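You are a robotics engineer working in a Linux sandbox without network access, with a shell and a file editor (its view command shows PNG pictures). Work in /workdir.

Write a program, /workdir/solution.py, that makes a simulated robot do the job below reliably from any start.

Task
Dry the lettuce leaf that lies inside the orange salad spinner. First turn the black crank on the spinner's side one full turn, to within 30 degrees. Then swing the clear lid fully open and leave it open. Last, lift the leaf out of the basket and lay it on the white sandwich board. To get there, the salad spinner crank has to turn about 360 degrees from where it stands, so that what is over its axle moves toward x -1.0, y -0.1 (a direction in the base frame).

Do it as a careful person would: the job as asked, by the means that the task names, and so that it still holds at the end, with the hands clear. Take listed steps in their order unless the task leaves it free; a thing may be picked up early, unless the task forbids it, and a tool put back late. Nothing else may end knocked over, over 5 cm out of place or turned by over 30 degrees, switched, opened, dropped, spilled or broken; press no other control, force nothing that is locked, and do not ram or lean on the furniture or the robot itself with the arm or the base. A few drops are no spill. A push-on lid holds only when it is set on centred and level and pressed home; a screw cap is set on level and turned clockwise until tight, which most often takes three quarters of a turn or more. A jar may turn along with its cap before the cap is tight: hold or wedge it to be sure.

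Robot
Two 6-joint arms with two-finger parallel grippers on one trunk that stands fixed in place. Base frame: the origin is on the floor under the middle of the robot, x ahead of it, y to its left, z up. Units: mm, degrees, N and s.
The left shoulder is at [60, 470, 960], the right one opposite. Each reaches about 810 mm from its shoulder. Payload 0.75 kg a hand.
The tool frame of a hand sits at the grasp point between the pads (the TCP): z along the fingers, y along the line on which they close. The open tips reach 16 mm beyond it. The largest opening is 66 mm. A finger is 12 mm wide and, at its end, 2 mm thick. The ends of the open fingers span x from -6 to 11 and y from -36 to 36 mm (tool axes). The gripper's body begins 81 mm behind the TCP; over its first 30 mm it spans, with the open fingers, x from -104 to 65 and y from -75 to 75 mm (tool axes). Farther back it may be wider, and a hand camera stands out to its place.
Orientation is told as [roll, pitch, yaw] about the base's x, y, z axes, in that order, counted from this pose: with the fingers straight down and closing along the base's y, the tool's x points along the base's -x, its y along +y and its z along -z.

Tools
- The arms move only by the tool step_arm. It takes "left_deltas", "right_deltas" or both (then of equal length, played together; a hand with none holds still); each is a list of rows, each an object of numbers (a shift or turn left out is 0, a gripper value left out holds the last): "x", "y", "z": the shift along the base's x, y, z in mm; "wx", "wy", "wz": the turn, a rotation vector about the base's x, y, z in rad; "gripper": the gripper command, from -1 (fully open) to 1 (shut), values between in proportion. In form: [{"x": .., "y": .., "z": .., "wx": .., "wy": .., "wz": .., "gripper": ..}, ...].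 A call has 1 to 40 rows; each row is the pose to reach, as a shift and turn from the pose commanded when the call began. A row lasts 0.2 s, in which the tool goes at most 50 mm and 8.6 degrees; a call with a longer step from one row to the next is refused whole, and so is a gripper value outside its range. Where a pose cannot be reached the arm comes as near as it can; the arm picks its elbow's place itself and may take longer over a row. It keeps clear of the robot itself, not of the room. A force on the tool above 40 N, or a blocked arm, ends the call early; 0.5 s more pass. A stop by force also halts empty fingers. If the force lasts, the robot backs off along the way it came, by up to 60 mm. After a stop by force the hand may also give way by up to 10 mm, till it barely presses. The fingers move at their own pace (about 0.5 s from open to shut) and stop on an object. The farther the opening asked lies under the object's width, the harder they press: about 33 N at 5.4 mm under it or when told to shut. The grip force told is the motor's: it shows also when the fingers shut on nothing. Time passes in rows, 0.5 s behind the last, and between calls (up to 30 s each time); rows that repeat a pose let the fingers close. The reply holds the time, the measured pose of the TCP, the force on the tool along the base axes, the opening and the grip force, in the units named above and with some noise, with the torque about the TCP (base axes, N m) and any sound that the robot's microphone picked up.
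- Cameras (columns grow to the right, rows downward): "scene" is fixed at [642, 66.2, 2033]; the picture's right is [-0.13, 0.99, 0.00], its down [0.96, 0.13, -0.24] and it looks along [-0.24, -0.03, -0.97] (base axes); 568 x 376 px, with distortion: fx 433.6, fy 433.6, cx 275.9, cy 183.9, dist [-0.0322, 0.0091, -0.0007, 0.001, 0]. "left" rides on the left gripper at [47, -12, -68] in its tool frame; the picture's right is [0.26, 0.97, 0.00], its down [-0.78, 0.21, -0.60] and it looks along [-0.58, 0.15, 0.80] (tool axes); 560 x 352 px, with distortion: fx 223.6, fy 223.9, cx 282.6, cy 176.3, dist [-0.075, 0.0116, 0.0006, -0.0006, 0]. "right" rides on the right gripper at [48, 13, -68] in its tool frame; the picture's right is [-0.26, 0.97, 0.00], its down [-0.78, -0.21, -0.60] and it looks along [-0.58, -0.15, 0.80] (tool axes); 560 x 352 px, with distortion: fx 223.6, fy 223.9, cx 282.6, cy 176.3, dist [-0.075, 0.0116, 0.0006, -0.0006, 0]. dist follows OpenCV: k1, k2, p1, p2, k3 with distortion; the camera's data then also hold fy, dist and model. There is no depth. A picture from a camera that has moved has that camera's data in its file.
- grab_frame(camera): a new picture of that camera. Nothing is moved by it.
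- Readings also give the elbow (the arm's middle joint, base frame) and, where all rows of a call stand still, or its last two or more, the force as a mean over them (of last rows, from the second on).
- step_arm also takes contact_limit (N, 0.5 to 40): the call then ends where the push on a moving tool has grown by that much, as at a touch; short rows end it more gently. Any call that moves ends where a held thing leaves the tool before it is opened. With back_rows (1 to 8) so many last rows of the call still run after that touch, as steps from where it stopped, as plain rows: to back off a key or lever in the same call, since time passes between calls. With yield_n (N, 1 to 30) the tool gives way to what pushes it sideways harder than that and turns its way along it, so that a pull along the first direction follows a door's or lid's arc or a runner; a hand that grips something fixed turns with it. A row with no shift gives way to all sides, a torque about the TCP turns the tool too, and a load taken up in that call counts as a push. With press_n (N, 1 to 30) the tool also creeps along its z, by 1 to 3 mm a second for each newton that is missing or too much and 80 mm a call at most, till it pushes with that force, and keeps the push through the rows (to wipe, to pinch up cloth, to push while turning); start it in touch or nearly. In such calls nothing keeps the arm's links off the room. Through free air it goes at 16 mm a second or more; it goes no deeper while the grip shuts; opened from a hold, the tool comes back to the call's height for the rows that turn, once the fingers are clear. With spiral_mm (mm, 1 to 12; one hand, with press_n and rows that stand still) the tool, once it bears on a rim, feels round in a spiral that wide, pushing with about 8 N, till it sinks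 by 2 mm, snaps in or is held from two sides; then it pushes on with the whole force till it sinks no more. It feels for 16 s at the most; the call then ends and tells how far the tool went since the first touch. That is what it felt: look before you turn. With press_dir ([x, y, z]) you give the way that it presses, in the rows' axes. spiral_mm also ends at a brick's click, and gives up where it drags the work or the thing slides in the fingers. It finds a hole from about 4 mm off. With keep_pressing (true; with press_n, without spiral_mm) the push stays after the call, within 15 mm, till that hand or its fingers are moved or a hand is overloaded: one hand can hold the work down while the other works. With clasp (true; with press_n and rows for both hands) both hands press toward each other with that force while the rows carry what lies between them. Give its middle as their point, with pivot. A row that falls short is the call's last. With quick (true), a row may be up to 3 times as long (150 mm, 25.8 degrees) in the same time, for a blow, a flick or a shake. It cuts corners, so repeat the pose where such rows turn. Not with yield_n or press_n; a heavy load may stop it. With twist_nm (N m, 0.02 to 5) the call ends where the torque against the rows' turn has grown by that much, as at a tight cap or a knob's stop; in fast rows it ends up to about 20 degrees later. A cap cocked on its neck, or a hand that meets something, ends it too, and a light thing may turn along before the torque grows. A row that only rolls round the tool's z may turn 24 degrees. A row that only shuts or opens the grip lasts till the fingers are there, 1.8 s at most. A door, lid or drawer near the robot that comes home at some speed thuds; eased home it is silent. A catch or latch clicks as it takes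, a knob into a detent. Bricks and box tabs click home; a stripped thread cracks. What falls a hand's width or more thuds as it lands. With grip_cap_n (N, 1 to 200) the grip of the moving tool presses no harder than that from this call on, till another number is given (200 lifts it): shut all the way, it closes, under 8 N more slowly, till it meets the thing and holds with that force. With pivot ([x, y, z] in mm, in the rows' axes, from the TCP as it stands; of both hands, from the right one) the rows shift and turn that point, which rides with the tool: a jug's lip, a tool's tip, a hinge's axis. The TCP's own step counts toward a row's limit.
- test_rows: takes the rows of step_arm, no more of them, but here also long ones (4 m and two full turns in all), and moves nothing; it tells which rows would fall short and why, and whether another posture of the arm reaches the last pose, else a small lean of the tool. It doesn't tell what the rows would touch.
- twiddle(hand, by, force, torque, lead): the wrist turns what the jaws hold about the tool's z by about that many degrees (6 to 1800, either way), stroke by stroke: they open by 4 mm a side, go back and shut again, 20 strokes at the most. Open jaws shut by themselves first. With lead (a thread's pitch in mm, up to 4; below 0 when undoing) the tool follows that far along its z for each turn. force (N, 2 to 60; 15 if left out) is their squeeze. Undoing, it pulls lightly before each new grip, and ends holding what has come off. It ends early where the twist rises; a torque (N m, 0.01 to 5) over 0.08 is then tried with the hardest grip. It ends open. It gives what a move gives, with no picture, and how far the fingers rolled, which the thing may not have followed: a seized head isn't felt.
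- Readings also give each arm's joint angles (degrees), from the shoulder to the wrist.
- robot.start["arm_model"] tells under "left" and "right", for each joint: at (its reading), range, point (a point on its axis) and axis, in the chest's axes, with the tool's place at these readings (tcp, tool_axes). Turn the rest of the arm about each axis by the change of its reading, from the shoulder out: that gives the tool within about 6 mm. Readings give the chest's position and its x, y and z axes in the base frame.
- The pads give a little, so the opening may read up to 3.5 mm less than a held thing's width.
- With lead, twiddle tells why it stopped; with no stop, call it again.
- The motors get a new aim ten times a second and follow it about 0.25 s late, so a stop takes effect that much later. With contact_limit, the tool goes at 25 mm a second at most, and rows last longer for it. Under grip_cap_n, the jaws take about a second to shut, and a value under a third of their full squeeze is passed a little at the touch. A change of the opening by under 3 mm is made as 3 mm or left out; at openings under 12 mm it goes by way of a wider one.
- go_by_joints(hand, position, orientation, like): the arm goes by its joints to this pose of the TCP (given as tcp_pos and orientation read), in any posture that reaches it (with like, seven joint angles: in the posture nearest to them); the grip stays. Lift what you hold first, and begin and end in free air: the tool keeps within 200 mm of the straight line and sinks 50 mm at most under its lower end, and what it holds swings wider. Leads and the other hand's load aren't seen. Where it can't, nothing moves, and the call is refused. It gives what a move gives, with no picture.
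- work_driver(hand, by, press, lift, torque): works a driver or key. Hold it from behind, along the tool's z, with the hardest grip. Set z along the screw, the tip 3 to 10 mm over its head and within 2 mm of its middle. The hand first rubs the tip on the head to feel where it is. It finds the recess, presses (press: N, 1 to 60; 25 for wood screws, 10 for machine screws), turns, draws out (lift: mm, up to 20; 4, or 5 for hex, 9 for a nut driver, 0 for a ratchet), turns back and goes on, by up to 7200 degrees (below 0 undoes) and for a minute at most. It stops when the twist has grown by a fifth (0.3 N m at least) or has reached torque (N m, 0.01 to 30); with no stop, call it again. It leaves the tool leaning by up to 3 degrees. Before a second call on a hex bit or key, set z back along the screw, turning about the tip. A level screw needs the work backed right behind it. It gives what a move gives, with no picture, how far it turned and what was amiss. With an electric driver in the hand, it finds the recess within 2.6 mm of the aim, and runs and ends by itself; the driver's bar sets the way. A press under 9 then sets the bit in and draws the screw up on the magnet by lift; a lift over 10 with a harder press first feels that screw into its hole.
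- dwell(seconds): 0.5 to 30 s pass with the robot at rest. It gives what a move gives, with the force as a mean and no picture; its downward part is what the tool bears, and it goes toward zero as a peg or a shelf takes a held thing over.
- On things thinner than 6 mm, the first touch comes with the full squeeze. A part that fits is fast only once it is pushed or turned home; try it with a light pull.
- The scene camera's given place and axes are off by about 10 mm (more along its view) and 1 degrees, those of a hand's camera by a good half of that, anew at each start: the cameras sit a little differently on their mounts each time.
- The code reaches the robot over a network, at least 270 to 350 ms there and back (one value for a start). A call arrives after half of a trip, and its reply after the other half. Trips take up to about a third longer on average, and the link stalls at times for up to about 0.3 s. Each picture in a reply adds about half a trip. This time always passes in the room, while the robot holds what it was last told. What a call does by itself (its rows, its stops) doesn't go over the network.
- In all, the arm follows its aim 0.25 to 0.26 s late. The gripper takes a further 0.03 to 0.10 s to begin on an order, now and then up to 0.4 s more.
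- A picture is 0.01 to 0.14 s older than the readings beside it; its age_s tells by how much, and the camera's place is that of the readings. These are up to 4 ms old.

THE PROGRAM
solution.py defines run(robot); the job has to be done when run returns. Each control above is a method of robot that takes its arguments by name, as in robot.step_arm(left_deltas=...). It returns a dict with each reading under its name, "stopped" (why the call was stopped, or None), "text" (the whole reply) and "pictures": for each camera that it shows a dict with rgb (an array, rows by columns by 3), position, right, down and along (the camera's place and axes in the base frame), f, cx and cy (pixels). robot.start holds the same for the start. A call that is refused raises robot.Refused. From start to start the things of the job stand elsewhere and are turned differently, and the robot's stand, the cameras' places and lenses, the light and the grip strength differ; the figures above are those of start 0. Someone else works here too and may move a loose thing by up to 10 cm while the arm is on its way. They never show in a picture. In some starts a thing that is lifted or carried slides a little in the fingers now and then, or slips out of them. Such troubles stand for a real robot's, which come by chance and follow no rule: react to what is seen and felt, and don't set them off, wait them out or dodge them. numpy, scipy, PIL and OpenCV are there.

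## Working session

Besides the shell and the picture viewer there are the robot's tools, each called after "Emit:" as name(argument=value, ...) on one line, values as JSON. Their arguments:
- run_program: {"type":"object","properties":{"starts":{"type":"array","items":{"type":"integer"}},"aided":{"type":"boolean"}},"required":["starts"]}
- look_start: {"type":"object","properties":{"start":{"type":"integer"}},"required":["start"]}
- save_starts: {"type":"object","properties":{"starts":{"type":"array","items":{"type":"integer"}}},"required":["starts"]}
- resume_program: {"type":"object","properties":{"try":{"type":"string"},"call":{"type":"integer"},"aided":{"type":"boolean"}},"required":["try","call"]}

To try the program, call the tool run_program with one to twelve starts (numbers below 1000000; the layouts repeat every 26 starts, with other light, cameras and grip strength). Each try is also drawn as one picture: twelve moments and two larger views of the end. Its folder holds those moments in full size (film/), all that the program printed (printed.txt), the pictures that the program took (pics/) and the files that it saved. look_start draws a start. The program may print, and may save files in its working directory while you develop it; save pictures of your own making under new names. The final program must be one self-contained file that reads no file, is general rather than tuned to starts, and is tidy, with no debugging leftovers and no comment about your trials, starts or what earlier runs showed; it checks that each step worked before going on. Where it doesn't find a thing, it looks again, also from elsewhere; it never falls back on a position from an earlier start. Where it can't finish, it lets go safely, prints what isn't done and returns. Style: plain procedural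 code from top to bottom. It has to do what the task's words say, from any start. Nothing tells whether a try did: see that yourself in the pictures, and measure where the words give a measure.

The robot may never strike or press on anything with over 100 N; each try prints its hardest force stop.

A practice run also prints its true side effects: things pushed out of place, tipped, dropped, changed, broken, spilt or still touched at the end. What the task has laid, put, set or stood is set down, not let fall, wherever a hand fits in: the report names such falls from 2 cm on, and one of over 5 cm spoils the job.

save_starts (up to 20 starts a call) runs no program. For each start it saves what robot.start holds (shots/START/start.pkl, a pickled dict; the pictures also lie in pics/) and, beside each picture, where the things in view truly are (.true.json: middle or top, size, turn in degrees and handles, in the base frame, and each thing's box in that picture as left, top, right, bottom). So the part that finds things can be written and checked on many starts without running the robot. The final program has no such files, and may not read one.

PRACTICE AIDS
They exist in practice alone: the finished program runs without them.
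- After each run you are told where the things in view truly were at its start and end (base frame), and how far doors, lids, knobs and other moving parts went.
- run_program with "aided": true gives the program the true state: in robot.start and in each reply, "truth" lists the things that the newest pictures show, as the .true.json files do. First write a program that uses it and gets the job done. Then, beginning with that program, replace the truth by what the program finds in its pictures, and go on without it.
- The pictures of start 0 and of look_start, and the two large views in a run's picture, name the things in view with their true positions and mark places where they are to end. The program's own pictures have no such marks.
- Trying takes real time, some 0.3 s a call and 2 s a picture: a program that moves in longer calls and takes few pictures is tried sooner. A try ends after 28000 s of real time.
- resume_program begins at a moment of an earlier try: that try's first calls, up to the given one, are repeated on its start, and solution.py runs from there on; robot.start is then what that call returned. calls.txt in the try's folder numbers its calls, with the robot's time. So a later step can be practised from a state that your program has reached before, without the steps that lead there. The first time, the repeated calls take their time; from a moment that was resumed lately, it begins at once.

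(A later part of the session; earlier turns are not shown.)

View /workdir/m0.png

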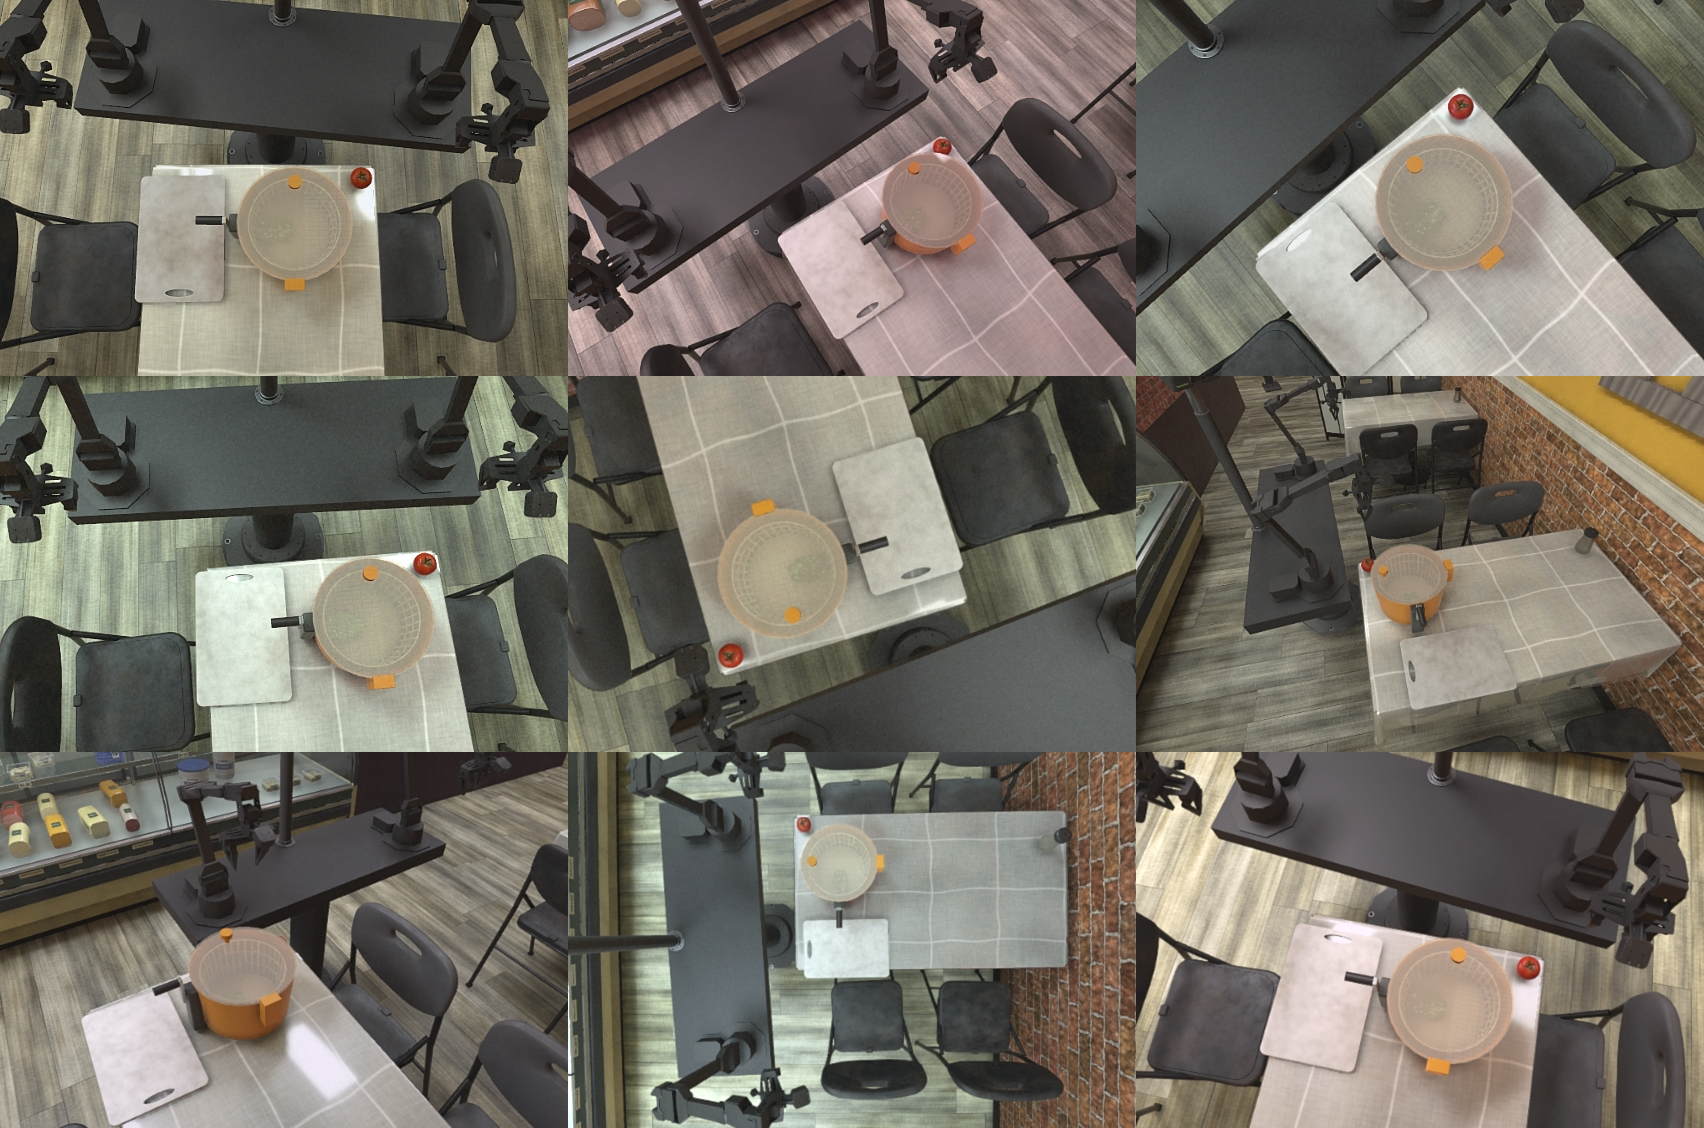

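View /workdir/m1.png

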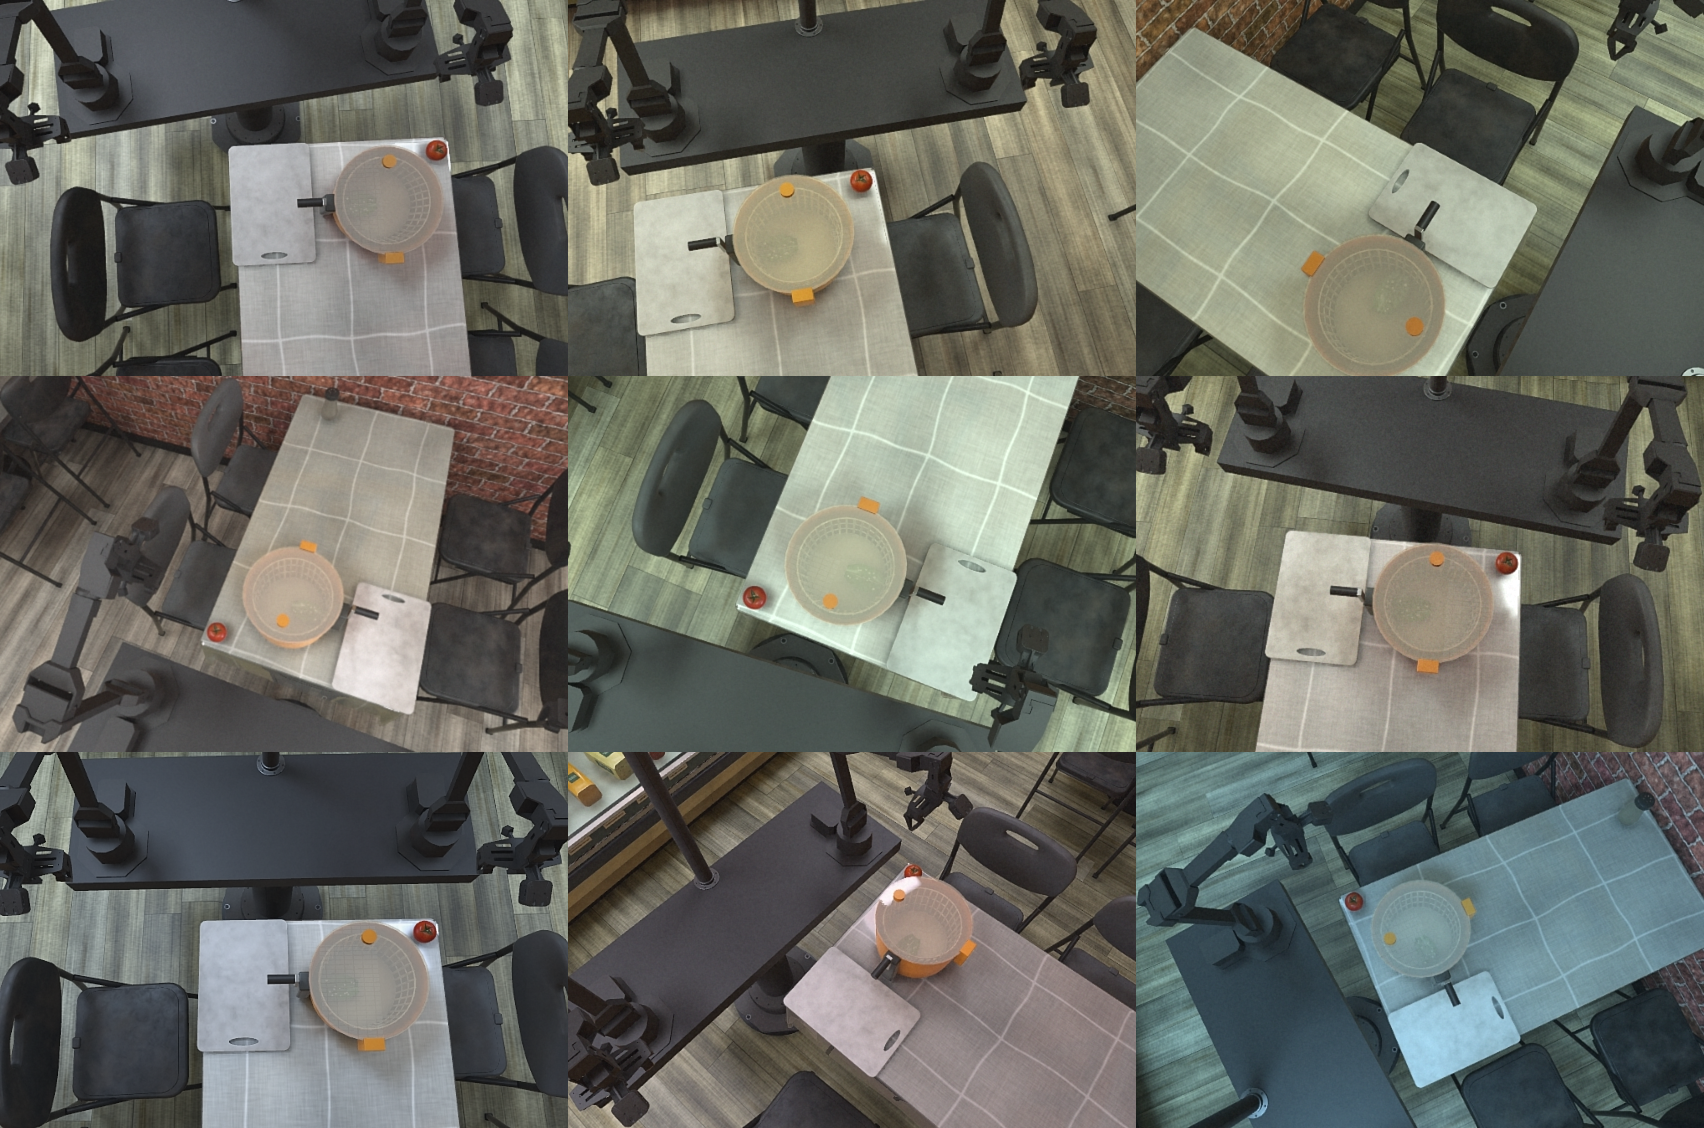

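Emit:
save_starts(starts=[40,41,42,43,44,45,46,47,48,49,50,51,52,53,54,55,56,57,58,59])

```text
shots/40: start.pkl, pics/000_scene.true.json, pics/000_right.true.json, pics/000_left.true.json
shots/41: start.pkl, pics/000_scene.true.json, pics/000_right.true.json, pics/000_left.true.json
shots/42: start.pkl, pics/000_scene.true.json, pics/000_right.true.json, pics/000_left.true.json
shots/43: start.pkl, pics/000_scene.true.json, pics/000_right.true.json, pics/000_left.true.json
shots/44: start.pkl, pics/000_scene.true.json, pics/000_right.true.json, pics/000_left.true.json
shots/45: start.pkl, pics/000_scene.true.json, pics/000_right.true.json, pics/000_left.true.json
shots/46: start.pkl, pics/000_scene.true.json, pics/000_right.true.json, pics/000_left.true.json
shots/47: start.pkl, pics/000_scene.true.json, pics/000_right.true.json, pics/000_left.true.json
shots/48: start.pkl, pics/000_scene.true.json, pics/000_right.true.json, pics/000_left.true.json
shots/49: start.pkl, pics/000_scene.true.json, pics/000_right.true.json, pics/000_left.true.json
shots/50: start.pkl, pics/000_scene.true.json, pics/000_right.true.json, pics/000_left.true.json
shots/51: start.pkl, pics/000_scene.true.json, pics/000_right.true.json, pics/000_left.true.json
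shots/52: start.pkl, pics/000_scene.true.json, pics/000_right.true.json, pics/000_left.true.json
shots/53: start.pkl, pics/000_scene.true.json, pics/000_right.true.json, pics/000_left.true.json
shots/54: start.pkl, pics/000_scene.true.json, pics/000_right.true.json, pics/000_left.true.json
shots/55: start.pkl, pics/000_scene.true.json, pics/000_right.true.json, pics/000_left.true.json
shots/56: start.pkl, pics/000_scene.true.json, pics/000_right.true.json, pics/000_left.true.json
shots/57: start.pkl, pics/000_scene.true.json, pics/000_right.true.json, pics/000_left.true.json
shots/58: start.pkl, pics/000_scene.true.json, pics/000_right.true.json, pics/000_left.true.json
shots/59: start.pkl, pics/000_scene.true.json, pics/000_right.true.json, pics/000_left.true.json
```

Emit:
save_starts(starts=[60,61,62,63,64,65,66,67,68,69,70,71,72,73,74,75,76,77,78,79])

```text
shots/60: start.pkl, pics/000_scene.true.json, pics/000_right.true.json, pics/000_left.true.json
shots/61: start.pkl, pics/000_scene.true.json, pics/000_right.true.json, pics/000_left.true.json
shots/62: start.pkl, pics/000_scene.true.json, pics/000_right.true.json, pics/000_left.true.json
shots/63: start.pkl, pics/000_scene.true.json, pics/000_right.true.json, pics/000_left.true.json
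shots/64: start.pkl, pics/000_scene.true.json, pics/000_right.true.json, pics/000_left.true.json
shots/65: start.pkl, pics/000_scene.true.json, pics/000_right.true.json, pics/000_left.true.json
shots/66: start.pkl, pics/000_scene.true.json, pics/000_right.true.json, pics/000_left.true.json
shots/67: start.pkl, pics/000_scene.true.json, pics/000_right.true.json, pics/000_left.true.json
shots/68: start.pkl, pics/000_scene.true.json, pics/000_right.true.json, pics/000_left.true.json
shots/69: start.pkl, pics/000_scene.true.json, pics/000_right.true.json, pics/000_left.true.json
shots/70: start.pkl, pics/000_scene.true.json, pics/000_right.true.json, pics/000_left.true.json
shots/71: start.pkl, pics/000_scene.true.json, pics/000_right.true.json, pics/000_left.true.json
shots/72: start.pkl, pics/000_scene.true.json, pics/000_right.true.json, pics/000_left.true.json
shots/73: start.pkl, pics/000_scene.true.json, pics/000_right.true.json, pics/000_left.true.json
shots/74: start.pkl, pics/000_scene.true.json, pics/000_right.true.json, pics/000_left.true.json
shots/75: start.pkl, pics/000_scene.true.json, pics/000_right.true.json, pics/000_left.true.json
shots/76: start.pkl, pics/000_scene.true.json, pics/000_right.true.json, pics/000_left.true.json
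shots/77: start.pkl, pics/000_scene.true.json, pics/000_right.true.json, pics/000_left.true.json
shots/78: start.pkl, pics/000_scene.true.json, pics/000_right.true.json, pics/000_left.true.json
shots/79: start.pkl, pics/000_scene.true.json, pics/000_right.true.json, pics/000_left.true.json
```

Emit:
save_starts(starts=[80,81,82,83,84,85,86,87,88,89,90,91,92,93,94,95,96,97,98,99])

```text
shots/80: start.pkl, pics/000_scene.true.json, pics/000_right.true.json, pics/000_left.true.json
shots/81: start.pkl, pics/000_scene.true.json, pics/000_right.true.json, pics/000_left.true.json
shots/82: start.pkl, pics/000_scene.true.json, pics/000_right.true.json, pics/000_left.true.json
shots/83: start.pkl, pics/000_scene.true.json, pics/000_right.true.json, pics/000_left.true.json
shots/84: start.pkl, pics/000_scene.true.json, pics/000_right.true.json, pics/000_left.true.json
shots/85: start.pkl, pics/000_scene.true.json, pics/000_right.true.json, pics/000_left.true.json
shots/86: start.pkl, pics/000_scene.true.json, pics/000_right.true.json, pics/000_left.true.json
shots/87: start.pkl, pics/000_scene.true.json, pics/000_right.true.json, pics/000_left.true.json
shots/88: start.pkl, pics/000_scene.true.json, pics/000_right.true.json, pics/000_left.true.json
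shots/89: start.pkl, pics/000_scene.true.json, pics/000_right.true.json, pics/000_left.true.json
shots/90: start.pkl, pics/000_scene.true.json, pics/000_right.true.json, pics/000_left.true.json
shots/91: start.pkl, pics/000_scene.true.json, pics/000_right.true.json, pics/000_left.true.json
shots/92: start.pkl, pics/000_scene.true.json, pics/000_right.true.json, pics/000_left.true.json
shots/93: start.pkl, pics/000_scene.true.json, pics/000_right.true.json, pics/000_left.true.json
shots/94: start.pkl, pics/000_scene.true.json, pics/000_right.true.json, pics/000_left.true.json
shots/95: start.pkl, pics/000_scene.true.json, pics/000_right.true.json, pics/000_left.true.json
shots/96: start.pkl, pics/000_scene.true.json, pics/000_right.true.json, pics/000_left.true.json
shots/97: start.pkl, pics/000_scene.true.json, pics/000_right.true.json, pics/000_left.true.json
shots/98: start.pkl, pics/000_scene.true.json, pics/000_right.true.json, pics/000_left.true.json
start 99: the simulator could not run this start; take another
```

```bash
cd /workdir; cat > tab.py <<'E'
import json,pickle,numpy as np,glob,os
def truth(i):
    T={}
    for c in ('scene','left','right'):
        for t in json.load(open(f'shots/{i}/pics/000_{c}.true.json'))['things']: T.setdefault(t['name'],t)
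    return T
def ids(): return sorted(int(p.split('/')[1]) for p in glob.glob('shots/*/start.pkl'))
def frame(T):
    c=T['salad spinner crank'];l=T['salad spinner lid']
    d=np.array(l['pivot'])-np.array(l['handles'][0]); yaw=np.arctan2(d[1],d[0])
    ex=np.array([np.cos(yaw),np.sin(yaw),0]);ey=np.array([-ex[1],ex[0],0])
    O=np.array(l['pivot'])-160*ex; O[2]=c['pivot'][2]-133
    return O,yaw,np.array([ex,ey,[0,0,1]]).T
if __name__=='__main__':
  np.set_printoptions(precision=1,suppress=True,linewidth=200)
  L=[]
  for i in ids():
    T=truth(i)
    s=pickle.load(open(f'shots/{i}/start.pkl','rb'))
    c=T['salad spinner crank'];l=T['salad spinner lid'];f=T['lettuce leaf'];b=T['board']
    O,yaw,R=frame(T)
    loc=lambda p:R.T@(np.array(p)-O)
    L.append(np.r_[loc(c['pivot']),loc(c['handles'][0]),loc(c['centre']),loc(l['pivot']),loc(l['handles'][0]),loc(f['centre'])])
    print(i,O.round(),round(np.degrees(yaw),1),'board',loc(b['top']).round(),round((b['yaw']-np.degrees(yaw)+90)%180-90),c['now'],l['now'],'cam',s['pictures']['scene']['position'].round(), s['pictures']['scene']['f'],s['pictures']['right']['f'],np.round(s['left_tcp_pos']),np.round(s['right_tcp_pos']))
  L=np.array(L);print(L.mean(0).reshape(-1,3));print(L.std(0).reshape(-1,3))
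E
python3 tab.py | sed 's/\. / /g; s/\.\]/]/g; s/  */ /g'
```

```text
0 [470 101 746] 5.7 board [ 20 -334 11] 1 -0.0 -0.0 cam [ 642 66 2033] 433.6 223.6 [ 300 471 1158] [ 300 -470 1158]
1 [513 292 749] -4.0 board [ -8 -329 11] 0 -0.0 -0.0 cam [ 669 -149 2017] 388.2 223.6 [ 300 470 1158] [ 300 -471 1157]
2 [483 149 744] -2.6 board [ 1 -321 11] 0 -0.0 -0.0 cam [ 503 20 2032] 499.6 223.6 [ 300 470 1157] [ 300 -470 1158]
3 [524 222 746] 1.8 board [ -6 -339 11] -2 -0.0 -0.0 cam [ 699 -40 2028] 442.4 223.6 [ 300 471 1158] [ 300 -470 1158]
4 [493 319 753] -4.2 board [ 72 -322 11] 0 -0.0 -0.0 cam [ 420 191 2034] 475.3 223.6 [ 300 470 1158] [ 300 -470 1158]
5 [ 425 -612 758] -5.3 board [ 106 -327 11] -1 -0.0 -0.0 cam [ 227 -1332 1817] 292.8 223.6 [ 300 470 1157] [ 300 -470 1157]
6 [ 439 -576 759] -2.6 board [ 5 -327 11] -1 -0.0 -0.0 cam [1230 -987 1828] 447.0 223.6 [ 300 470 1158] [ 300 -470 1157]
7 [529 261 752] -3.1 board [ 21 -344 11] 0 -0.0 -0.0 cam [ 578 -19 2056] 291.6 223.6 [ 300 470 1157] [ 300 -470 1157]
8 [478 209 745] 5.7 board [ 22 -337 11] 0 -0.0 -0.0 cam [ 716 168 2004] 456.8 223.6 [ 300 470 1157] [ 300 -470 1158]
9 [548 322 757] -6.9 board [ -20 -325 11] 0 -0.0 -0.0 cam [ 594 -7 2072] 411.5 223.6 [ 300 470 1157] [ 300 -470 1158]
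10 [ 476 -146 751] -0.9 board [ -20 -325 11] 0 -0.0 -0.0 cam [ 820 -99 2128] 499.6 223.6 [ 300 470 1157] [ 300 -470 1158]
11 [482 218 743] -0.2 board [ -20 -325 11] 0 -0.0 -0.0 cam [ 327 311 1965] 485.5 223.6 [ 300 470 1157] [ 300 -470 1157]
12 [477 146 742] 1.1 board [ -20 -325 11] 0 -0.0 -0.0 cam [ 126 63 1968] 359.9 223.6 [ 300 470 1157] [ 300 -470 1158]
13 [ 471 -108 740] -4.9 board [ -20 -324 11] 0 -0.0 -0.0 cam [ 334 -162 2146] 499.6 223.6 [ 300 470 1157] [ 300 -470 1157]
14 [477 114 747] 6.6 board [ -21 -324 11] -1 -0.0 -0.0 cam [ 685 107 2018] 439.1 223.6 [ 300 471 1158] [ 300 -470 1158]
15 [488 232 749] -0.4 board [ -19 -325 11] 0 -0.0 -0.0 cam [ 656 -9 2012] 435.4 223.6 [ 301 470 1157] [ 300 -471 1158]
16 [456 360 744] 4.2 board [ -20 -325 11] 0 -0.0 -0.0 cam [ 670 -210 2016] 404.2 223.6 [ 300 470 1157] [ 300 -470 1157]
17 [497 193 742] -6.9 board [ -20 -325 11] 0 -0.0 -0.0 cam [ 349 -8 2036] 370.5 223.6 [ 300 470 1158] [ 300 -470 1158]
18 [526 247 750] 3.8 board [ -20 -325 11] 0 -0.0 -0.0 cam [ 351 -218 2023] 360.9 223.6 [ 300 470 1158] [ 300 -470 1158]
19 [467 181 751] 6.2 board [ -20 -325 11] 0 -0.0 -0.0 cam [ 84 19 1974] 455.1 223.6 [ 300 470 1158] [ 300 -470 1157]
20 [466 179 751] 5.5 board [ -20 -325 11] -1 -0.0 -0.0 cam [ 146 -138 1986] 344.3 223.6 [ 300 470 1158] [ 300 -470 1158]
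21 [487 157 744] 1.1 board [ -18 -325 11] 0 -0.0 -0.0 cam [ 79 25 1955] 382.1 223.6 [ 300 471 1158] [ 300 -469 1158]
22 [450 203 747] 5.3 board [ -21 -325 11] 0 -0.0 -0.0 cam [ 459 -61 2032] 431.1 223.6 [ 300 470 1157] [ 300 -470 1158]
23 [526 208 744] 3.3 board [ -20 -325 11] 0 -0.0 -0.0 cam [ 693 -70 2032] 450.8 223.6 [ 300 469 1158] [ 300 -470 1158]
24 [ 453 -582 759] -2.0 board [ -20 -325 11] 0 -0.0 -0.0 cam [ 865 -985 2095] 489.9 223.6 [ 300 470 1158] [ 300 -470 1157]
25 [ 497 -313 760] -0.9 board [ -21 -325 11] 0 -0.0 -0.0 cam [ 704 -20 2243] 452.0 223.6 [ 300 470 1158] [ 300 -470 1158]
26 [449 300 748] 5.8 board [ 21 -334 11] 1 -0.0 -0.0 cam [ 85 9 1972] 420.4 223.6 [ 300 470 1158] [ 300 -470 1158]
27 [ 453 -606 759] -4.0 board [ -8 -329 11] 0 -0.0 -0.0 cam [ 260 -1068 2114] 276.0 223.6 [ 301 470 1158] [ 300 -471 1157]
28 [490 299 744] -2.6 board [ 1 -321 11] 0 -0.0 -0.0 cam [ 742 21 1992] 437.4 223.6 [ 300 470 1158] [ 300 -470 1157]
29 [524 222 748] 1.8 board [ -6 -339 11] -2 -0.0 -0.0 cam [ 573 104 2045] 261.6 223.6 [ 300 470 1158] [ 300 -469 1158]
30 [486 219 748] -4.0 board [ 70 -322 11] 0 -0.0 -0.0 cam [ 725 72 2011] 425.6 223.6 [ 300 470 1158] [ 300 -470 1158]
31 [ 507 -268 758] -5.3 board [ 107 -327 11] -1 -0.0 -0.0 cam [ 813 -209 2183] 448.3 223.6 [ 300 470 1157] [ 300 -470 1157]
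32 [528 270 749] -2.6 board [ 5 -326 11] -1 -0.0 -0.0 cam [ 644 1 2043] 389.7 223.6 [ 300 470 1158] [ 300 -470 1157]
33 [529 261 749] -3.1 board [ 21 -344 11] 0 -0.0 -0.0 cam [ 641 196 2023] 468.6 223.6 [ 300 470 1157] [ 300 -470 1158]
34 [256 883 759] 50.8 board [ 22 -337 11] 0 -0.0 -0.0 cam [ 666 81 2306] 363.3 223.6 [ 300 470 1157] [ 300 -470 1158]
35 [548 322 754] -6.9 board [ -20 -325 11] 0 -0.0 -0.0 cam [ 556 14 2073] 251.7 223.6 [ 300 470 1157] [ 300 -470 1158]
36 [482 254 741] -0.9 board [ -20 -325 11] 0 -0.0 -0.0 cam [ 703 -45 1981] 424.7 223.6 [ 300 470 1158] [ 300 -470 1158]
37 [482 218 749] -0.2 board [ -20 -325 11] 0 -0.0 -0.0 cam [ 644 -38 2011] 433.7 223.6 [ 300 470 1158] [ 300 -470 1157]
38 [477 146 742] 1.1 board [ -20 -325 11] 0 -0.0 -0.0 cam [ 773 -2 1967] 442.2 223.6 [ 300 470 1158] [ 300 -471 1158]
39 [505 291 755] -4.9 board [ -20 -325 11] 0 -0.0 -0.0 cam [ 77 9 1973] 391.0 223.6 [ 300 470 1158] [ 300 -470 1157]
40 [477 114 740] 6.6 board [ -21 -324 11] -1 -0.0 -0.0 cam [ 197 113 2004] 475.4 223.6 [ 300 470 1158] [ 300 -470 1158]
41 [488 232 749] -0.4 board [ -19 -325 11] 0 -0.0 -0.0 cam [ 601 54 2021] 347.1 223.6 [ 300 470 1157] [ 300 -471 1158]
42 [456 360 741] 4.2 board [ -20 -325 11] 0 -0.0 -0.0 cam [ 680 171 2022] 414.8 223.6 [ 300 470 1157] [ 300 -470 1158]
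43 [497 193 742] -6.9 board [ -20 -325 11] 0 -0.0 -0.0 cam [ 568 -49 2030] 421.4 223.6 [ 300 470 1158] [ 300 -470 1158]
44 [526 247 753] 3.8 board [ -20 -325 11] 0 -0.0 -0.0 cam [ 616 79 2057] 337.3 223.6 [ 300 470 1158] [ 300 -470 1158]
45 [467 181 749] 6.2 board [ -20 -325 11] 0 -0.0 -0.0 cam [ 727 -69 2001] 448.3 223.6 [ 300 470 1157] [ 301 -470 1158]
46 [466 179 750] 5.5 board [ -20 -325 11] -1 -0.0 -0.0 cam [ 751 -169 1978] 434.2 223.6 [ 300 470 1158] [ 300 -470 1158]
47 [487 157 748] 1.1 board [ -18 -325 11] 0 -0.0 -0.0 cam [ 788 3 1978] 447.8 223.6 [ 300 471 1157] [ 300 -470 1158]
48 [450 203 750] 5.3 board [ -21 -325 11] 0 -0.0 -0.0 cam [ -84 63 2278] 499.6 223.6 [ 300 470 1157] [ 300 -470 1158]
49 [467 355 756] 3.3 board [ -19 -325 11] 0 -0.0 -0.0 cam [ 963 90 2321] 499.6 223.6 [ 300 470 1158] [ 300 -470 1158]
50 [529 266 748] -2.0 board [ -19 -325 11] 0 -0.0 -0.0 cam [ 592 -76 2044] 391.6 223.6 [ 300 470 1158] [ 300 -470 1158]
51 [ 497 -313 759] -0.9 board [ -21 -325 11] 0 -0.0 -0.0 cam [ 694 9 2240] 452.0 223.6 [ 300 470 1158] [ 300 -470 1158]
52 [470 101 746] 5.7 board [ 20 -334 11] 1 -0.0 -0.0 cam [ 583 -10 2045] 419.7 223.6 [ 300 470 1158] [ 300 -470 1158]
53 [506 192 744] -3.8 board [ -8 -329 11] 0 -0.0 -0.0 cam [ 636 -21 2025] 436.7 223.6 [ 301 470 1158] [ 300 -471 1158]
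54 [483 149 742] -2.6 board [ 1 -321 11] 0 -0.0 -0.0 cam [ 684 53 2000] 417.5 223.6 [ 300 470 1157] [ 300 -470 1158]
55 [524 222 752] 1.8 board [ -6 -339 11] -2 -0.0 -0.0 cam [ 611 58 2047] 338.5 223.6 [ 301 471 1158] [ 300 -470 1158]
56 [486 219 749] -4.0 board [ 70 -322 11] 0 -0.0 -0.0 cam [ 611 34 2039] 363.2 223.6 [ 300 470 1158] [ 300 -470 1158]
57 [500 184 742] -5.5 board [ 107 -327 11] 0 -0.0 -0.0 cam [ 722 -164 2022] 419.8 223.6 [ 300 470 1157] [ 300 -470 1158]
58 [528 270 753] -2.6 board [ 5 -326 11] -1 -0.0 -0.0 cam [ 744 72 2020] 405.2 223.6 [ 300 470 1158] [ 300 -470 1157]
59 [477 213 743] -2.9 board [ 19 -344 11] 0 -0.0 -0.0 cam [ 591 -136 2011] 417.8 223.6 [ 300 470 1157] [ 300 -470 1157]
60 [478 209 743] 5.7 board [ 22 -337 11] 0 -0.0 -0.0 cam [ 664 107 2023] 417.6 223.6 [ 300 470 1157] [ 300 -470 1158]
61 [548 322 757] -6.9 board [ -20 -325 11] 0 -0.0 -0.0 cam [ 954 170 2324] 499.6 223.6 [ 300 470 1157] [ 300 -470 1158]
62 [ 476 -146 755] -0.9 board [ -20 -325 11] 0 -0.0 -0.0 cam [ 170 -121 2154] 499.6 223.6 [ 300 470 1158] [ 300 -470 1158]
63 [482 218 757] -0.2 board [ -20 -325 11] 0 -0.0 -0.0 cam [ 708 227 1974] 480.4 223.6 [ 300 470 1157] [ 300 -470 1157]
64 [477 146 744] 1.1 board [ -20 -325 11] 0 -0.0 -0.0 cam [ 605 -75 2011] 436.0 223.6 [ 300 470 1158] [ 300 -471 1158]
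65 [ 471 -108 747] -4.9 board [ -20 -324 11] 0 -0.0 -0.0 cam [ 866 -76 2080] 499.6 223.6 [ 300 470 1158] [ 300 -470 1157]
66 [436 723 759] 51.4 board [ -20 -325 11] 0 -0.0 -0.0 cam [ 756 18 2248] 354.5 223.6 [ 300 470 1158] [ 300 -470 1158]
67 [488 232 741] -0.4 board [ -19 -325 11] 0 -0.0 -0.0 cam [ 739 232 1952] 435.8 223.6 [ 300 471 1157] [ 301 -471 1158]
68 [456 360 745] 4.2 board [ -20 -325 11] 0 -0.0 -0.0 cam [ 924 -17 2331] 499.6 223.6 [ 300 470 1157] [ 300 -470 1158]
69 [ 461 -105 758] -6.9 board [ -20 -325 11] 0 -0.0 -0.0 cam [ 691 174 2117] 499.6 223.6 [ 300 470 1158] [ 300 -470 1157]
70 [526 247 757] 3.8 board [ -20 -325 11] 0 -0.0 -0.0 cam [ 563 -9 2067] 327.2 223.6 [ 300 470 1158] [ 300 -470 1158]
71 [467 181 753] 6.2 board [ -20 -325 11] 0 -0.0 -0.0 cam [ 372 -149 2033] 364.5 223.6 [ 300 470 1158] [ 300 -470 1158]
72 [466 179 742] 5.5 board [ -20 -325 11] -1 -0.0 -0.0 cam [ 793 -100 1967] 449.3 223.6 [ 300 470 1158] [ 300 -470 1158]
73 [487 157 751] 1.1 board [ -18 -325 11] 0 -0.0 -0.0 cam [ 692 -290 1963] 437.5 223.6 [ 300 471 1158] [ 300 -469 1158]
74 [450 203 743] 5.3 board [ -21 -325 11] 0 -0.0 -0.0 cam [ 237 116 2005] 427.7 223.6 [ 300 470 1158] [ 300 -470 1158]
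75 [520 308 746] 3.3 board [ -20 -325 11] 0 -0.0 -0.0 cam [ 681 -13 2040] 398.6 223.6 [ 300 470 1158] [ 300 -470 1158]
76 [529 266 749] -2.0 board [ -19 -325 11] 0 -0.0 -0.0 cam [ 680 -44 2033] 421.6 223.6 [ 300 470 1158] [ 300 -470 1158]
77 [ 499 -213 756] -0.9 board [ -21 -325 11] 0 -0.0 -0.0 cam [ 593 -118 2219] 499.6 223.6 [ 300 470 1158] [ 300 -470 1158]
78 [470 101 745] 5.7 board [ 20 -334 11] 1 -0.0 -0.0 cam [ 571 -19 2045] 410.3 223.6 [ 300 470 1158] [ 300 -470 1158]
79 [513 292 753] -4.0 board [ -8 -329 11] 0 -0.0 -0.0 cam [ 803 116 1981] 431.9 223.6 [ 300 470 1158] [ 300 -471 1158]
80 [483 149 744] -2.6 board [ 1 -321 11] 0 -0.0 -0.0 cam [ 81 105 1955] 370.9 223.6 [ 300 470 1157] [ 300 -470 1158]
81 [475 171 742] 1.5 board [ -4 -339 11] -2 -0.0 -0.0 cam [ 668 -133 1991] 435.9 223.6 [ 300 471 1158] [ 300 -470 1158]
82 [486 219 751] -4.0 board [ 70 -322 11] 0 -0.0 -0.0 cam [ 613 95 2036] 375.8 223.6 [ 300 471 1158] [ 300 -470 1158]
83 [500 184 742] -5.5 board [ 107 -327 11] 0 -0.0 -0.0 cam [ 638 -20 2050] 434.2 223.6 [ 300 470 1157] [ 300 -470 1158]
84 [528 270 752] -2.6 board [ 5 -326 11] -1 -0.0 -0.0 cam [ 684 -33 2038] 433.6 223.6 [ 300 470 1158] [ 300 -470 1157]
85 [529 261 754] -3.1 board [ 21 -344 11] 0 -0.0 -0.0 cam [ 645 175 2031] 330.3 223.6 [ 300 470 1158] [ 300 -470 1157]
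86 [438 104 750] 6.0 board [ 21 -337 11] 0 -0.0 -0.0 cam [ 227 213 2011] 499.6 223.6 [ 300 470 1157] [ 300 -470 1158]
87 [480 179 741] -6.9 board [ -20 -325 11] 0 -0.0 -0.0 cam [ 366 -37 2032] 358.8 223.6 [ 300 470 1157] [ 300 -470 1158]
88 [ 476 -146 751] -0.9 board [ -20 -325 11] 0 -0.0 -0.0 cam [ 719 -156 2155] 499.6 223.6 [ 300 470 1157] [ 300 -470 1158]
89 [482 218 749] -0.2 board [ -20 -325 11] 0 -0.0 -0.0 cam [ 659 216 1983] 477.1 223.6 [ 300 470 1157] [ 300 -470 1157]
90 [477 146 750] 1.1 board [ -20 -325 11] 0 -0.0 -0.0 cam [ 595 11 2021] 423.1 223.6 [ 300 470 1157] [ 300 -471 1158]
91 [ 508 -261 751] -4.9 board [ -20 -325 11] 0 -0.0 -0.0 cam [ 365 -48 2219] 499.6 223.6 [ 300 470 1158] [ 300 -470 1157]
92 [466 213 754] 6.4 board [ -19 -325 11] 0 -0.0 -0.0 cam [ 814 58 1984] 458.7 223.6 [ 300 471 1158] [ 300 -470 1158]
93 [488 232 757] -0.4 board [ -19 -325 11] 0 -0.0 -0.0 cam [ 405 89 2035] 341.6 223.6 [ 300 471 1157] [ 300 -471 1157]
94 [456 360 741] 4.2 board [ -20 -325 11] 0 -0.0 -0.0 cam [ 494 110 2056] 499.6 223.6 [ 300 471 1157] [ 300 -470 1158]
95 [ 461 -105 747] -6.9 board [ -20 -325 11] 0 -0.0 -0.0 cam [ 664 -12 2136] 481.1 223.6 [ 301 470 1158] [ 300 -470 1157]
96 [526 247 755] 3.8 board [ -20 -325 11] 0 -0.0 -0.0 cam [ 853 -126 1988] 415.2 223.6 [ 300 470 1158] [ 300 -470 1158]
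97 [467 181 745] 6.2 board [ -20 -325 11] 0 -0.0 -0.0 cam [ 245 -30 2020] 388.0 223.6 [ 300 470 1158] [ 300 -469 1157]
98 [466 179 750] 5.5 board [ -20 -325 11] -1 -0.0 -0.0 cam [ 622 118 2025] 375.6 223.6 [ 300 470 1158] [ 300 -470 1158]
[[ 0.1 -180 133 ]
 [ 0.1 -225 198 ]
 [ 0.2 -208.9 188 ]
 [ 160 0 183 ]
 [-100 0 210 ]
 [ 0.1 -54.8 30 ]]
[[0.5 0.3 0 ]
 [0.5 0.4 0 ]
 [0.5 0.3 0 ]
 [0 0 0 ]
 [0.4 0 0 ]
 [0.4 0.3 0 ]]
```

```bash
cd /workdir; python3 -c "
from tab import *
T=truth(4)
for k in ('salad spinner basket','salad spinner'): print(T[k])
print(truth(10)['sandwich board'])
import pickle
for i in (0,1,2,3):
    s=pickle.load(open(f'shots/{i}/start.pkl','rb'))
    for c in ('left','right','scene'):
        p=s['pictures'][c];print(i,c,p['f'],p['fy'],p['cx'],p['cy'],p['dist'],p['rgb'].shape)
"
mkdir -p dev; cat > dev/base.py <<'E'
import numpy as np, cv2, pickle, time
from scipy.spatial.transform import Rotation as Rot
np.set_printoptions(precision=1,suppress=True,linewidth=200)
DOWN=np.diag([-1.,1.,-1.])
SH={'left':np.array([60.,470,960]),'right':np.array([60.,-470,960])}
def rot(ax,deg):
    v={'x':[1,0,0],'y':[0,1,0],'z':[0,0,1]}[ax] if isinstance(ax,str) else ax
    return Rot.from_rotvec(np.radians(deg)*np.array(v,float)).as_matrix()
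def pose(r,h): return np.array(r[h+'_tcp_pos'],float),Rot.from_euler('xyz',r[h+'_orientation'],degrees=True).as_matrix()@DOWN
S={'log':[]}
def note(r,tag):
    S['r']=r; S['log'].append((tag,{k:v for k,v in r.items()},{h:S['cmd'][h] for h in S['cmd']})); return r
def init(robot):
    S['robot']=robot; S['cmd']={h:pose(robot.start,h) for h in SH}; note(robot.start,'start')
def save(): pickle.dump(S['log'],open('log.pkl','wb'))
def path(h,poses,grip=None,step=40,dstep=7,hold=0,**kw):
    p0,R0=S['cmd'][h]; rows=[]
    for p,R in poses:
        w=Rot.from_matrix(R@R0.T).as_rotvec()
        n=max(1,int(np.ceil(max(np.linalg.norm(p-p0)/step,np.degrees(np.linalg.norm(w))/dstep))))
        rows+=[(p0+(p-p0)*k/n,Rot.from_rotvec(w*k/n).as_matrix()@R0) for k in range(1,n+1)]
        p0,R0=p,R
    rows+=[rows[-1]]*hold
    for i in range(0,len(rows),40):
        pc,Rc=S['cmd'][h]; D=[]
        for p,R in rows[i:i+40]:
            d=dict(zip(('x','y','z','wx','wy','wz'),map(float,np.r_[p-pc,Rot.from_matrix(R@Rc.T).as_rotvec()])))
            if grip is not None: d['gripper']=float(1-grip/33)
            D.append(d)
        r=S['robot'].step_arm(**{h+'_deltas':D},**kw)
        S['cmd'][h]=(p,R)
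        note(r,'move')
        if r['stopped']:
            print('STOPPED',r['stopped'],r['text']); S['cmd'][h]=pose(r,h); break
    return r
def show(h,tag=''):
    r=S['r'];p,R=pose(r,h);pc,Rc=S['cmd'][h]
    print(tag,'t',r['clock'],'p',p,'err',p-pc,np.degrees(Rot.from_matrix(R@Rc.T).as_rotvec()),'F',r[h+'_force'],'T',r[h+'_torque'],'open',r[h+'_opening'],r[h+'_finger_force'],'q',r[h+'_joint angles'])
def goto(h,p,R,grip=None,n=2,**kw):
    path(h,[(p,R)],grip,**kw)
    for k in range(n):
        pm,Rm=pose(S['r'],h);pc,Rc=S['cmd'][h]
        if np.linalg.norm(pm-p)<1.5: break
        path(h,[(pc+p-pm,R@Rm.T@Rc)])
def grab(c):
    r=S['robot'].grab_frame(camera=c); S['log'].append(('grab',dict(S['r'],**r),dict(S['cmd']))); return r
def things(r):
    t=r.get('truth')
    if isinstance(t,dict): t=t.get('things',t)
    return {x['name']:x for x in t}
def frame(T):
    c=T['salad spinner crank'];l=T['salad spinner lid']
    d=np.array(l['pivot'])-np.array(c['pivot']); yaw=np.degrees(np.arctan2(d[1],d[0])-np.arctan2(180,160))
    R=rot('z',yaw); return np.array(l['pivot'])-R@[160,0,183],R
E
cat > dev/e1.py <<'E'
def run(robot):
    init(robot)
    print(robot.start['truth'])
    O,F=frame(things(robot.start))
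    W=lambda *v:O+F@np.array(v,float)
    h='right'
    R=F@rot('x',35)@rot('z',90)@DOWN
    r=path(h,[(W(0,-330,360),R)]); print(r['text']); print(r.keys(), r['pictures'].keys()); show(h)
    r=grab(h); print(r['text'], r.keys()); grab('scene')
    for p,R in [(W(0,-260,250),R),(W(-120,-300,200),F@rot('z',-35)@rot('x',45)@rot('z',90)@DOWN),(W(-130,-260,170),F@rot('z',-70)@rot('x',35)@rot('z',90)@DOWN),(W(0,-380,150),F@rot('x',50)@rot('z',90)@DOWN)]:
        path(h,[(p,R)]); show(h); grab(h)
    grab('scene')
    h='left'
    for p,R in [(W(-150,100,400),F@rot('z',-40)@DOWN),(W(-110,0,300),F@DOWN),(W(-130,60,260),F@rot('z',-60)@rot('y',-30)@DOWN),(W(0,200,300),F@rot('z',-70)@rot('y',-20)@DOWN)]:
        path(h,[(p,R)]); show(h); grab(h)
    for g in (40,20,0):
        path(h,[(p,R)],grip=g,hold=3); show(h); grab(h)
    grab('right')
    save()
E
cat dev/base.py dev/e1.py > solution.py
```

```text
{'name': 'salad spinner basket', 'centre': [494.0, 319.0, 809.0], 'moves': 'turns', 'axis': [0.0, 0.0, 1.0], 'pivot': [494.0, 319.0, 776.0], 'now': -0.0, 'shut_open': [0.0, 360.0], 'box': [163, 144, 268, 250]}
{'name': 'salad spinner', 'centre': [505.0, 305.0, 847.0], 'size': [325.0, 325.0, 188.0], 'yaw': -94.0, 'tilt': 0, 'foot_top_z': [753.0, 941.0], 'box': [151, 123, 289, 261]}
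{'name': 'sandwich board', 'centre': [451.0, -470.0, 756.0], 'size': [380.0, 260.0, 11.0], 'yaw': -1.0, 'tilt': 0, 'foot_top_z': [751.0, 762.0], 'box': [66, 190, 167, 337]}
0 left 223.6 223.9 282.6 176.3 [-0.075   0.0116  0.0006 -0.0006  0.    ] (352, 560, 3)
0 right 223.6 223.9 282.6 176.3 [-0.075   0.0116  0.0006 -0.0006  0.    ] (352, 560, 3)
0 scene 433.6 433.6 275.9 183.9 [-0.0322  0.0091 -0.0007  0.001   0.    ] (376, 568, 3)
1 left 223.6 223.9 282.6 176.3 [-0.075   0.0116  0.0006 -0.0006  0.    ] (352, 560, 3)
1 right 223.6 223.9 282.6 176.3 [-0.075   0.0116  0.0006 -0.0006  0.    ] (352, 560, 3)
1 scene 388.2 388.1 275.9 183.9 [-0.0322  0.0091 -0.0007  0.001   0.    ] (376, 568, 3)
2 left 223.6 223.9 282.6 176.3 [-0.075   0.0116  0.0006 -0.0006  0.    ] (352, 560, 3)
2 right 223.6 223.9 282.6 176.3 [-0.075   0.0116  0.0006 -0.0006  0.    ] (352, 560, 3)
2 scene 499.6 499.5 275.9 183.9 [-0.0322  0.0091 -0.0007  0.001   0.    ] (376, 568, 3)
3 left 223.6 223.9 282.6 176.3 [-0.075   0.0116  0.0006 -0.0006  0.    ] (352, 560, 3)
3 right 223.6 223.9 282.6 176.3 [-0.075   0.0116  0.0006 -0.0006  0.    ] (352, 560, 3)
3 scene 442.4 442.3 275.9 183.9 [-0.0322  0.0091 -0.0007  0.001   0.    ] (376, 568, 3)
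```

Emit:
run_program(starts=[0], aided=true)

```text
start 0: the program ran to its end; ended at 34 s after 27 calls; force stops 0; side effects: none; picture: runs/006_start0/film.png
truly, at the start (base frame, mm): salad spinner crank middle [491.0, -107.0, 934.0], turned to -0.0 degrees (shut 0.0, open 360.0); salad spinner lid middle [466.0, 101.0, 926.0], turned to -0.0 degrees (shut 0.0, open 100.0); lettuce leaf middle [475.0, 46.0, 776.0], turned 6.0 degrees; board top [523.0, -229.0, 757.0], turned 7.0 degrees; tomato middle [289.0, 294.0, 771.0], turned 6.0 degrees
truly, at the end (base frame, mm): salad spinner crank middle [490.0, -107.0, 934.0], turned to 0.2 degrees (shut 0.0, open 360.0); salad spinner lid middle [466.0, 101.0, 926.0], turned to -0.0 degrees (shut 0.0, open 100.0); lettuce leaf middle [476.0, 46.0, 776.0], turned 7.0 degrees; board top [523.0, -229.0, 757.0], turned 7.0 degrees; sandwich board middle [523.0, -229.0, 751.0], turned 7.0 degrees; salad spinner basket middle [469.0, 101.0, 802.0], turned to 0.8 degrees (shut 0.0, open 360.0); tomato middle [289.0, 294.0, 771.0], turned 6.0 degrees; salad spinner middle [483.0, 90.0, 840.0], turned -84.0 degrees
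truly, parts that move: salad spinner crank turns from 0 (shut) to 360 (open) degrees: -0 at the start, -0 to 0.2 on the way, 0.2 at the end; salad spinner lid turns from 0 (shut) to 100 (open) degrees: -0 at the start, -0 to -0 on the way, -0 at the end; salad spinner basket turns from 0 (shut) to 360 (open) degrees: -0 at the start, -0 to 0.8 on the way, 0.8 at the end
entation', 'left_force', 'left_torque', 'left_opening', 'left_finger_force', 'left_joint angles', 'left_elbow', 'right_tcp_pos', 'right_orientation', 'right_force', 'right_torque', 'right_opening', 'right_finger_force', 'right_joint angles', 'right_elbow', "right joints allow a turn about the tool's z of", 'chest position', 'chest axes', 'truth', 'pictures']) dict_keys([])
 t 3.7 p [ 502.4 -229.6 1101.9] err [-0.5 -2.2 -4.1] [-0.2  0.8 -0.6] F [-21.6, -6.0, -11.5] T [-0.02, -0.31, -0.22] open 66.0 0.1 q [15.6, 24.3, 0.0, 54.7, 34.5, 93.8, -74.8]
taken dict_keys(['stopped', 'text', 'taken', 'truth', 'pictures'])
 t 6.2 p [ 495.5 -159.9  996.7] err [-0.4 -2.1  0.7] [ 0.3  0.4 -0.1] F [2.7, 0.1, 6.3] T [-0.22, 0.22, 0.17] open 66.0 0.0 q [23.6, 27.5, 0.0, 69.9, 35.0, 74.0, -79.3]
 t 8.6 p [ 379.7 -209.8  936.8] err [-0.8 -0.2 -9.2] [-0.5  1.5  0.6] F [13.4, 4.8, -3.2] T [0.04, 0.17, 0.26] open 66.0 0.1 q [28.2, -1.6, 0.0, 128.7, 59.4, 26.9, -81.0]
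 t 11.1 p [ 363.4 -174.6  913.8] err [-3.2 -3.8 -2.2] [-0.2  0.1 -0.1] F [-7.5, -11.2, 0.8] T [0.3, -0.03, 0.12] open 66.0 0.1 q [50.9, 3.3, 0.0, 123.3, -34.7, 25.5, 53.0]
 t 14.6 p [ 502.7 -276.6  893.6] err [-5.3  0.5 -2.4] [ 0.3  0.9 -0.6] F [-17.2, 0.1, 2.1] T [0.0, -0.18, -0.29] open 66.0 0.0 q [5.1, 31.7, 0.0, 91.2, 54.8, 70.3, -115.8]
 t 17.9 p [ 309.9  186.3 1145.1] err [-0.6  0.9 -0.9] [0.1 0.1 0.3] F [-9.2, 10.5, -12.1] T [-0.36, -0.23, 0.01] open 66.0 0.1 q [48.6, 6.6, 0.0, 65.2, 0.0, 108.3, 14.7]
 t 20.3 p [ 358.2   93.2 1042. ] err [-2.2  3.3 -4. ] [ 1.   0.1 -0.6] F [-12.2, 14.9, -6.2] T [0.33, 0.3, -0.07] open 66.0 0.0 q [51.9, 26.3, 0.0, 56.2, -0.5, 98.4, 56.9]
 t 23.6 p [334.  146.9 996. ] err [ -0.4  -0.7 -10. ] [1.1 0.9 0.3] F [9.3, -11.1, 1.8] T [0.37, 0.27, -0.02] open 66.0 0.0 q [48.4, -3.2, 0.0, 110.9, 3.9, 43.9, -7.7]
 t 25.8 p [ 445.9  299.  1043.2] err [-3.8 -0.9 -2.8] [-0.3  0.3  0.3] F [-12.5, 3.0, -5.8] T [0.01, -0.38, 0.07] open 66.0 0.1 q [17.0, 2.8, 0.0, 92.2, 15.6, 71.9, -50.2]
 t 28.1 p [ 446.5  300.4 1043.1] err [-3.2  0.5 -2.9] [-0.2  0.5 -0.2] F [-13.4, 2.5, -6.6] T [-0.03, -0.45, 0.14] open 40.0 0.0 q [16.7, 3.1, 0.0, 91.8, 15.8, 72.4, -50.8]
 t 30.5 p [ 446.4  300.4 1043.1] err [-3.3  0.5 -2.9] [-0.2  0.6 -0.2] F [-13.3, 2.6, -6.5] T [-0.01, -0.44, 0.1] open 19.9 0.1 q [16.7, 3.1, 0.0, 91.8, 15.8, 72.5, -50.8]
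 t 32.7 p [ 446.4  300.4 1043.1] err [-3.3  0.5 -2.9] [-0.2  0.6 -0.2] F [-9.9, 2.6, -2.9] T [0.06, 0.2, -0.07] open 0.0 25.7 q [16.7, 3.1, 0.0, 91.8, 15.8, 72.5, -50.8]
```

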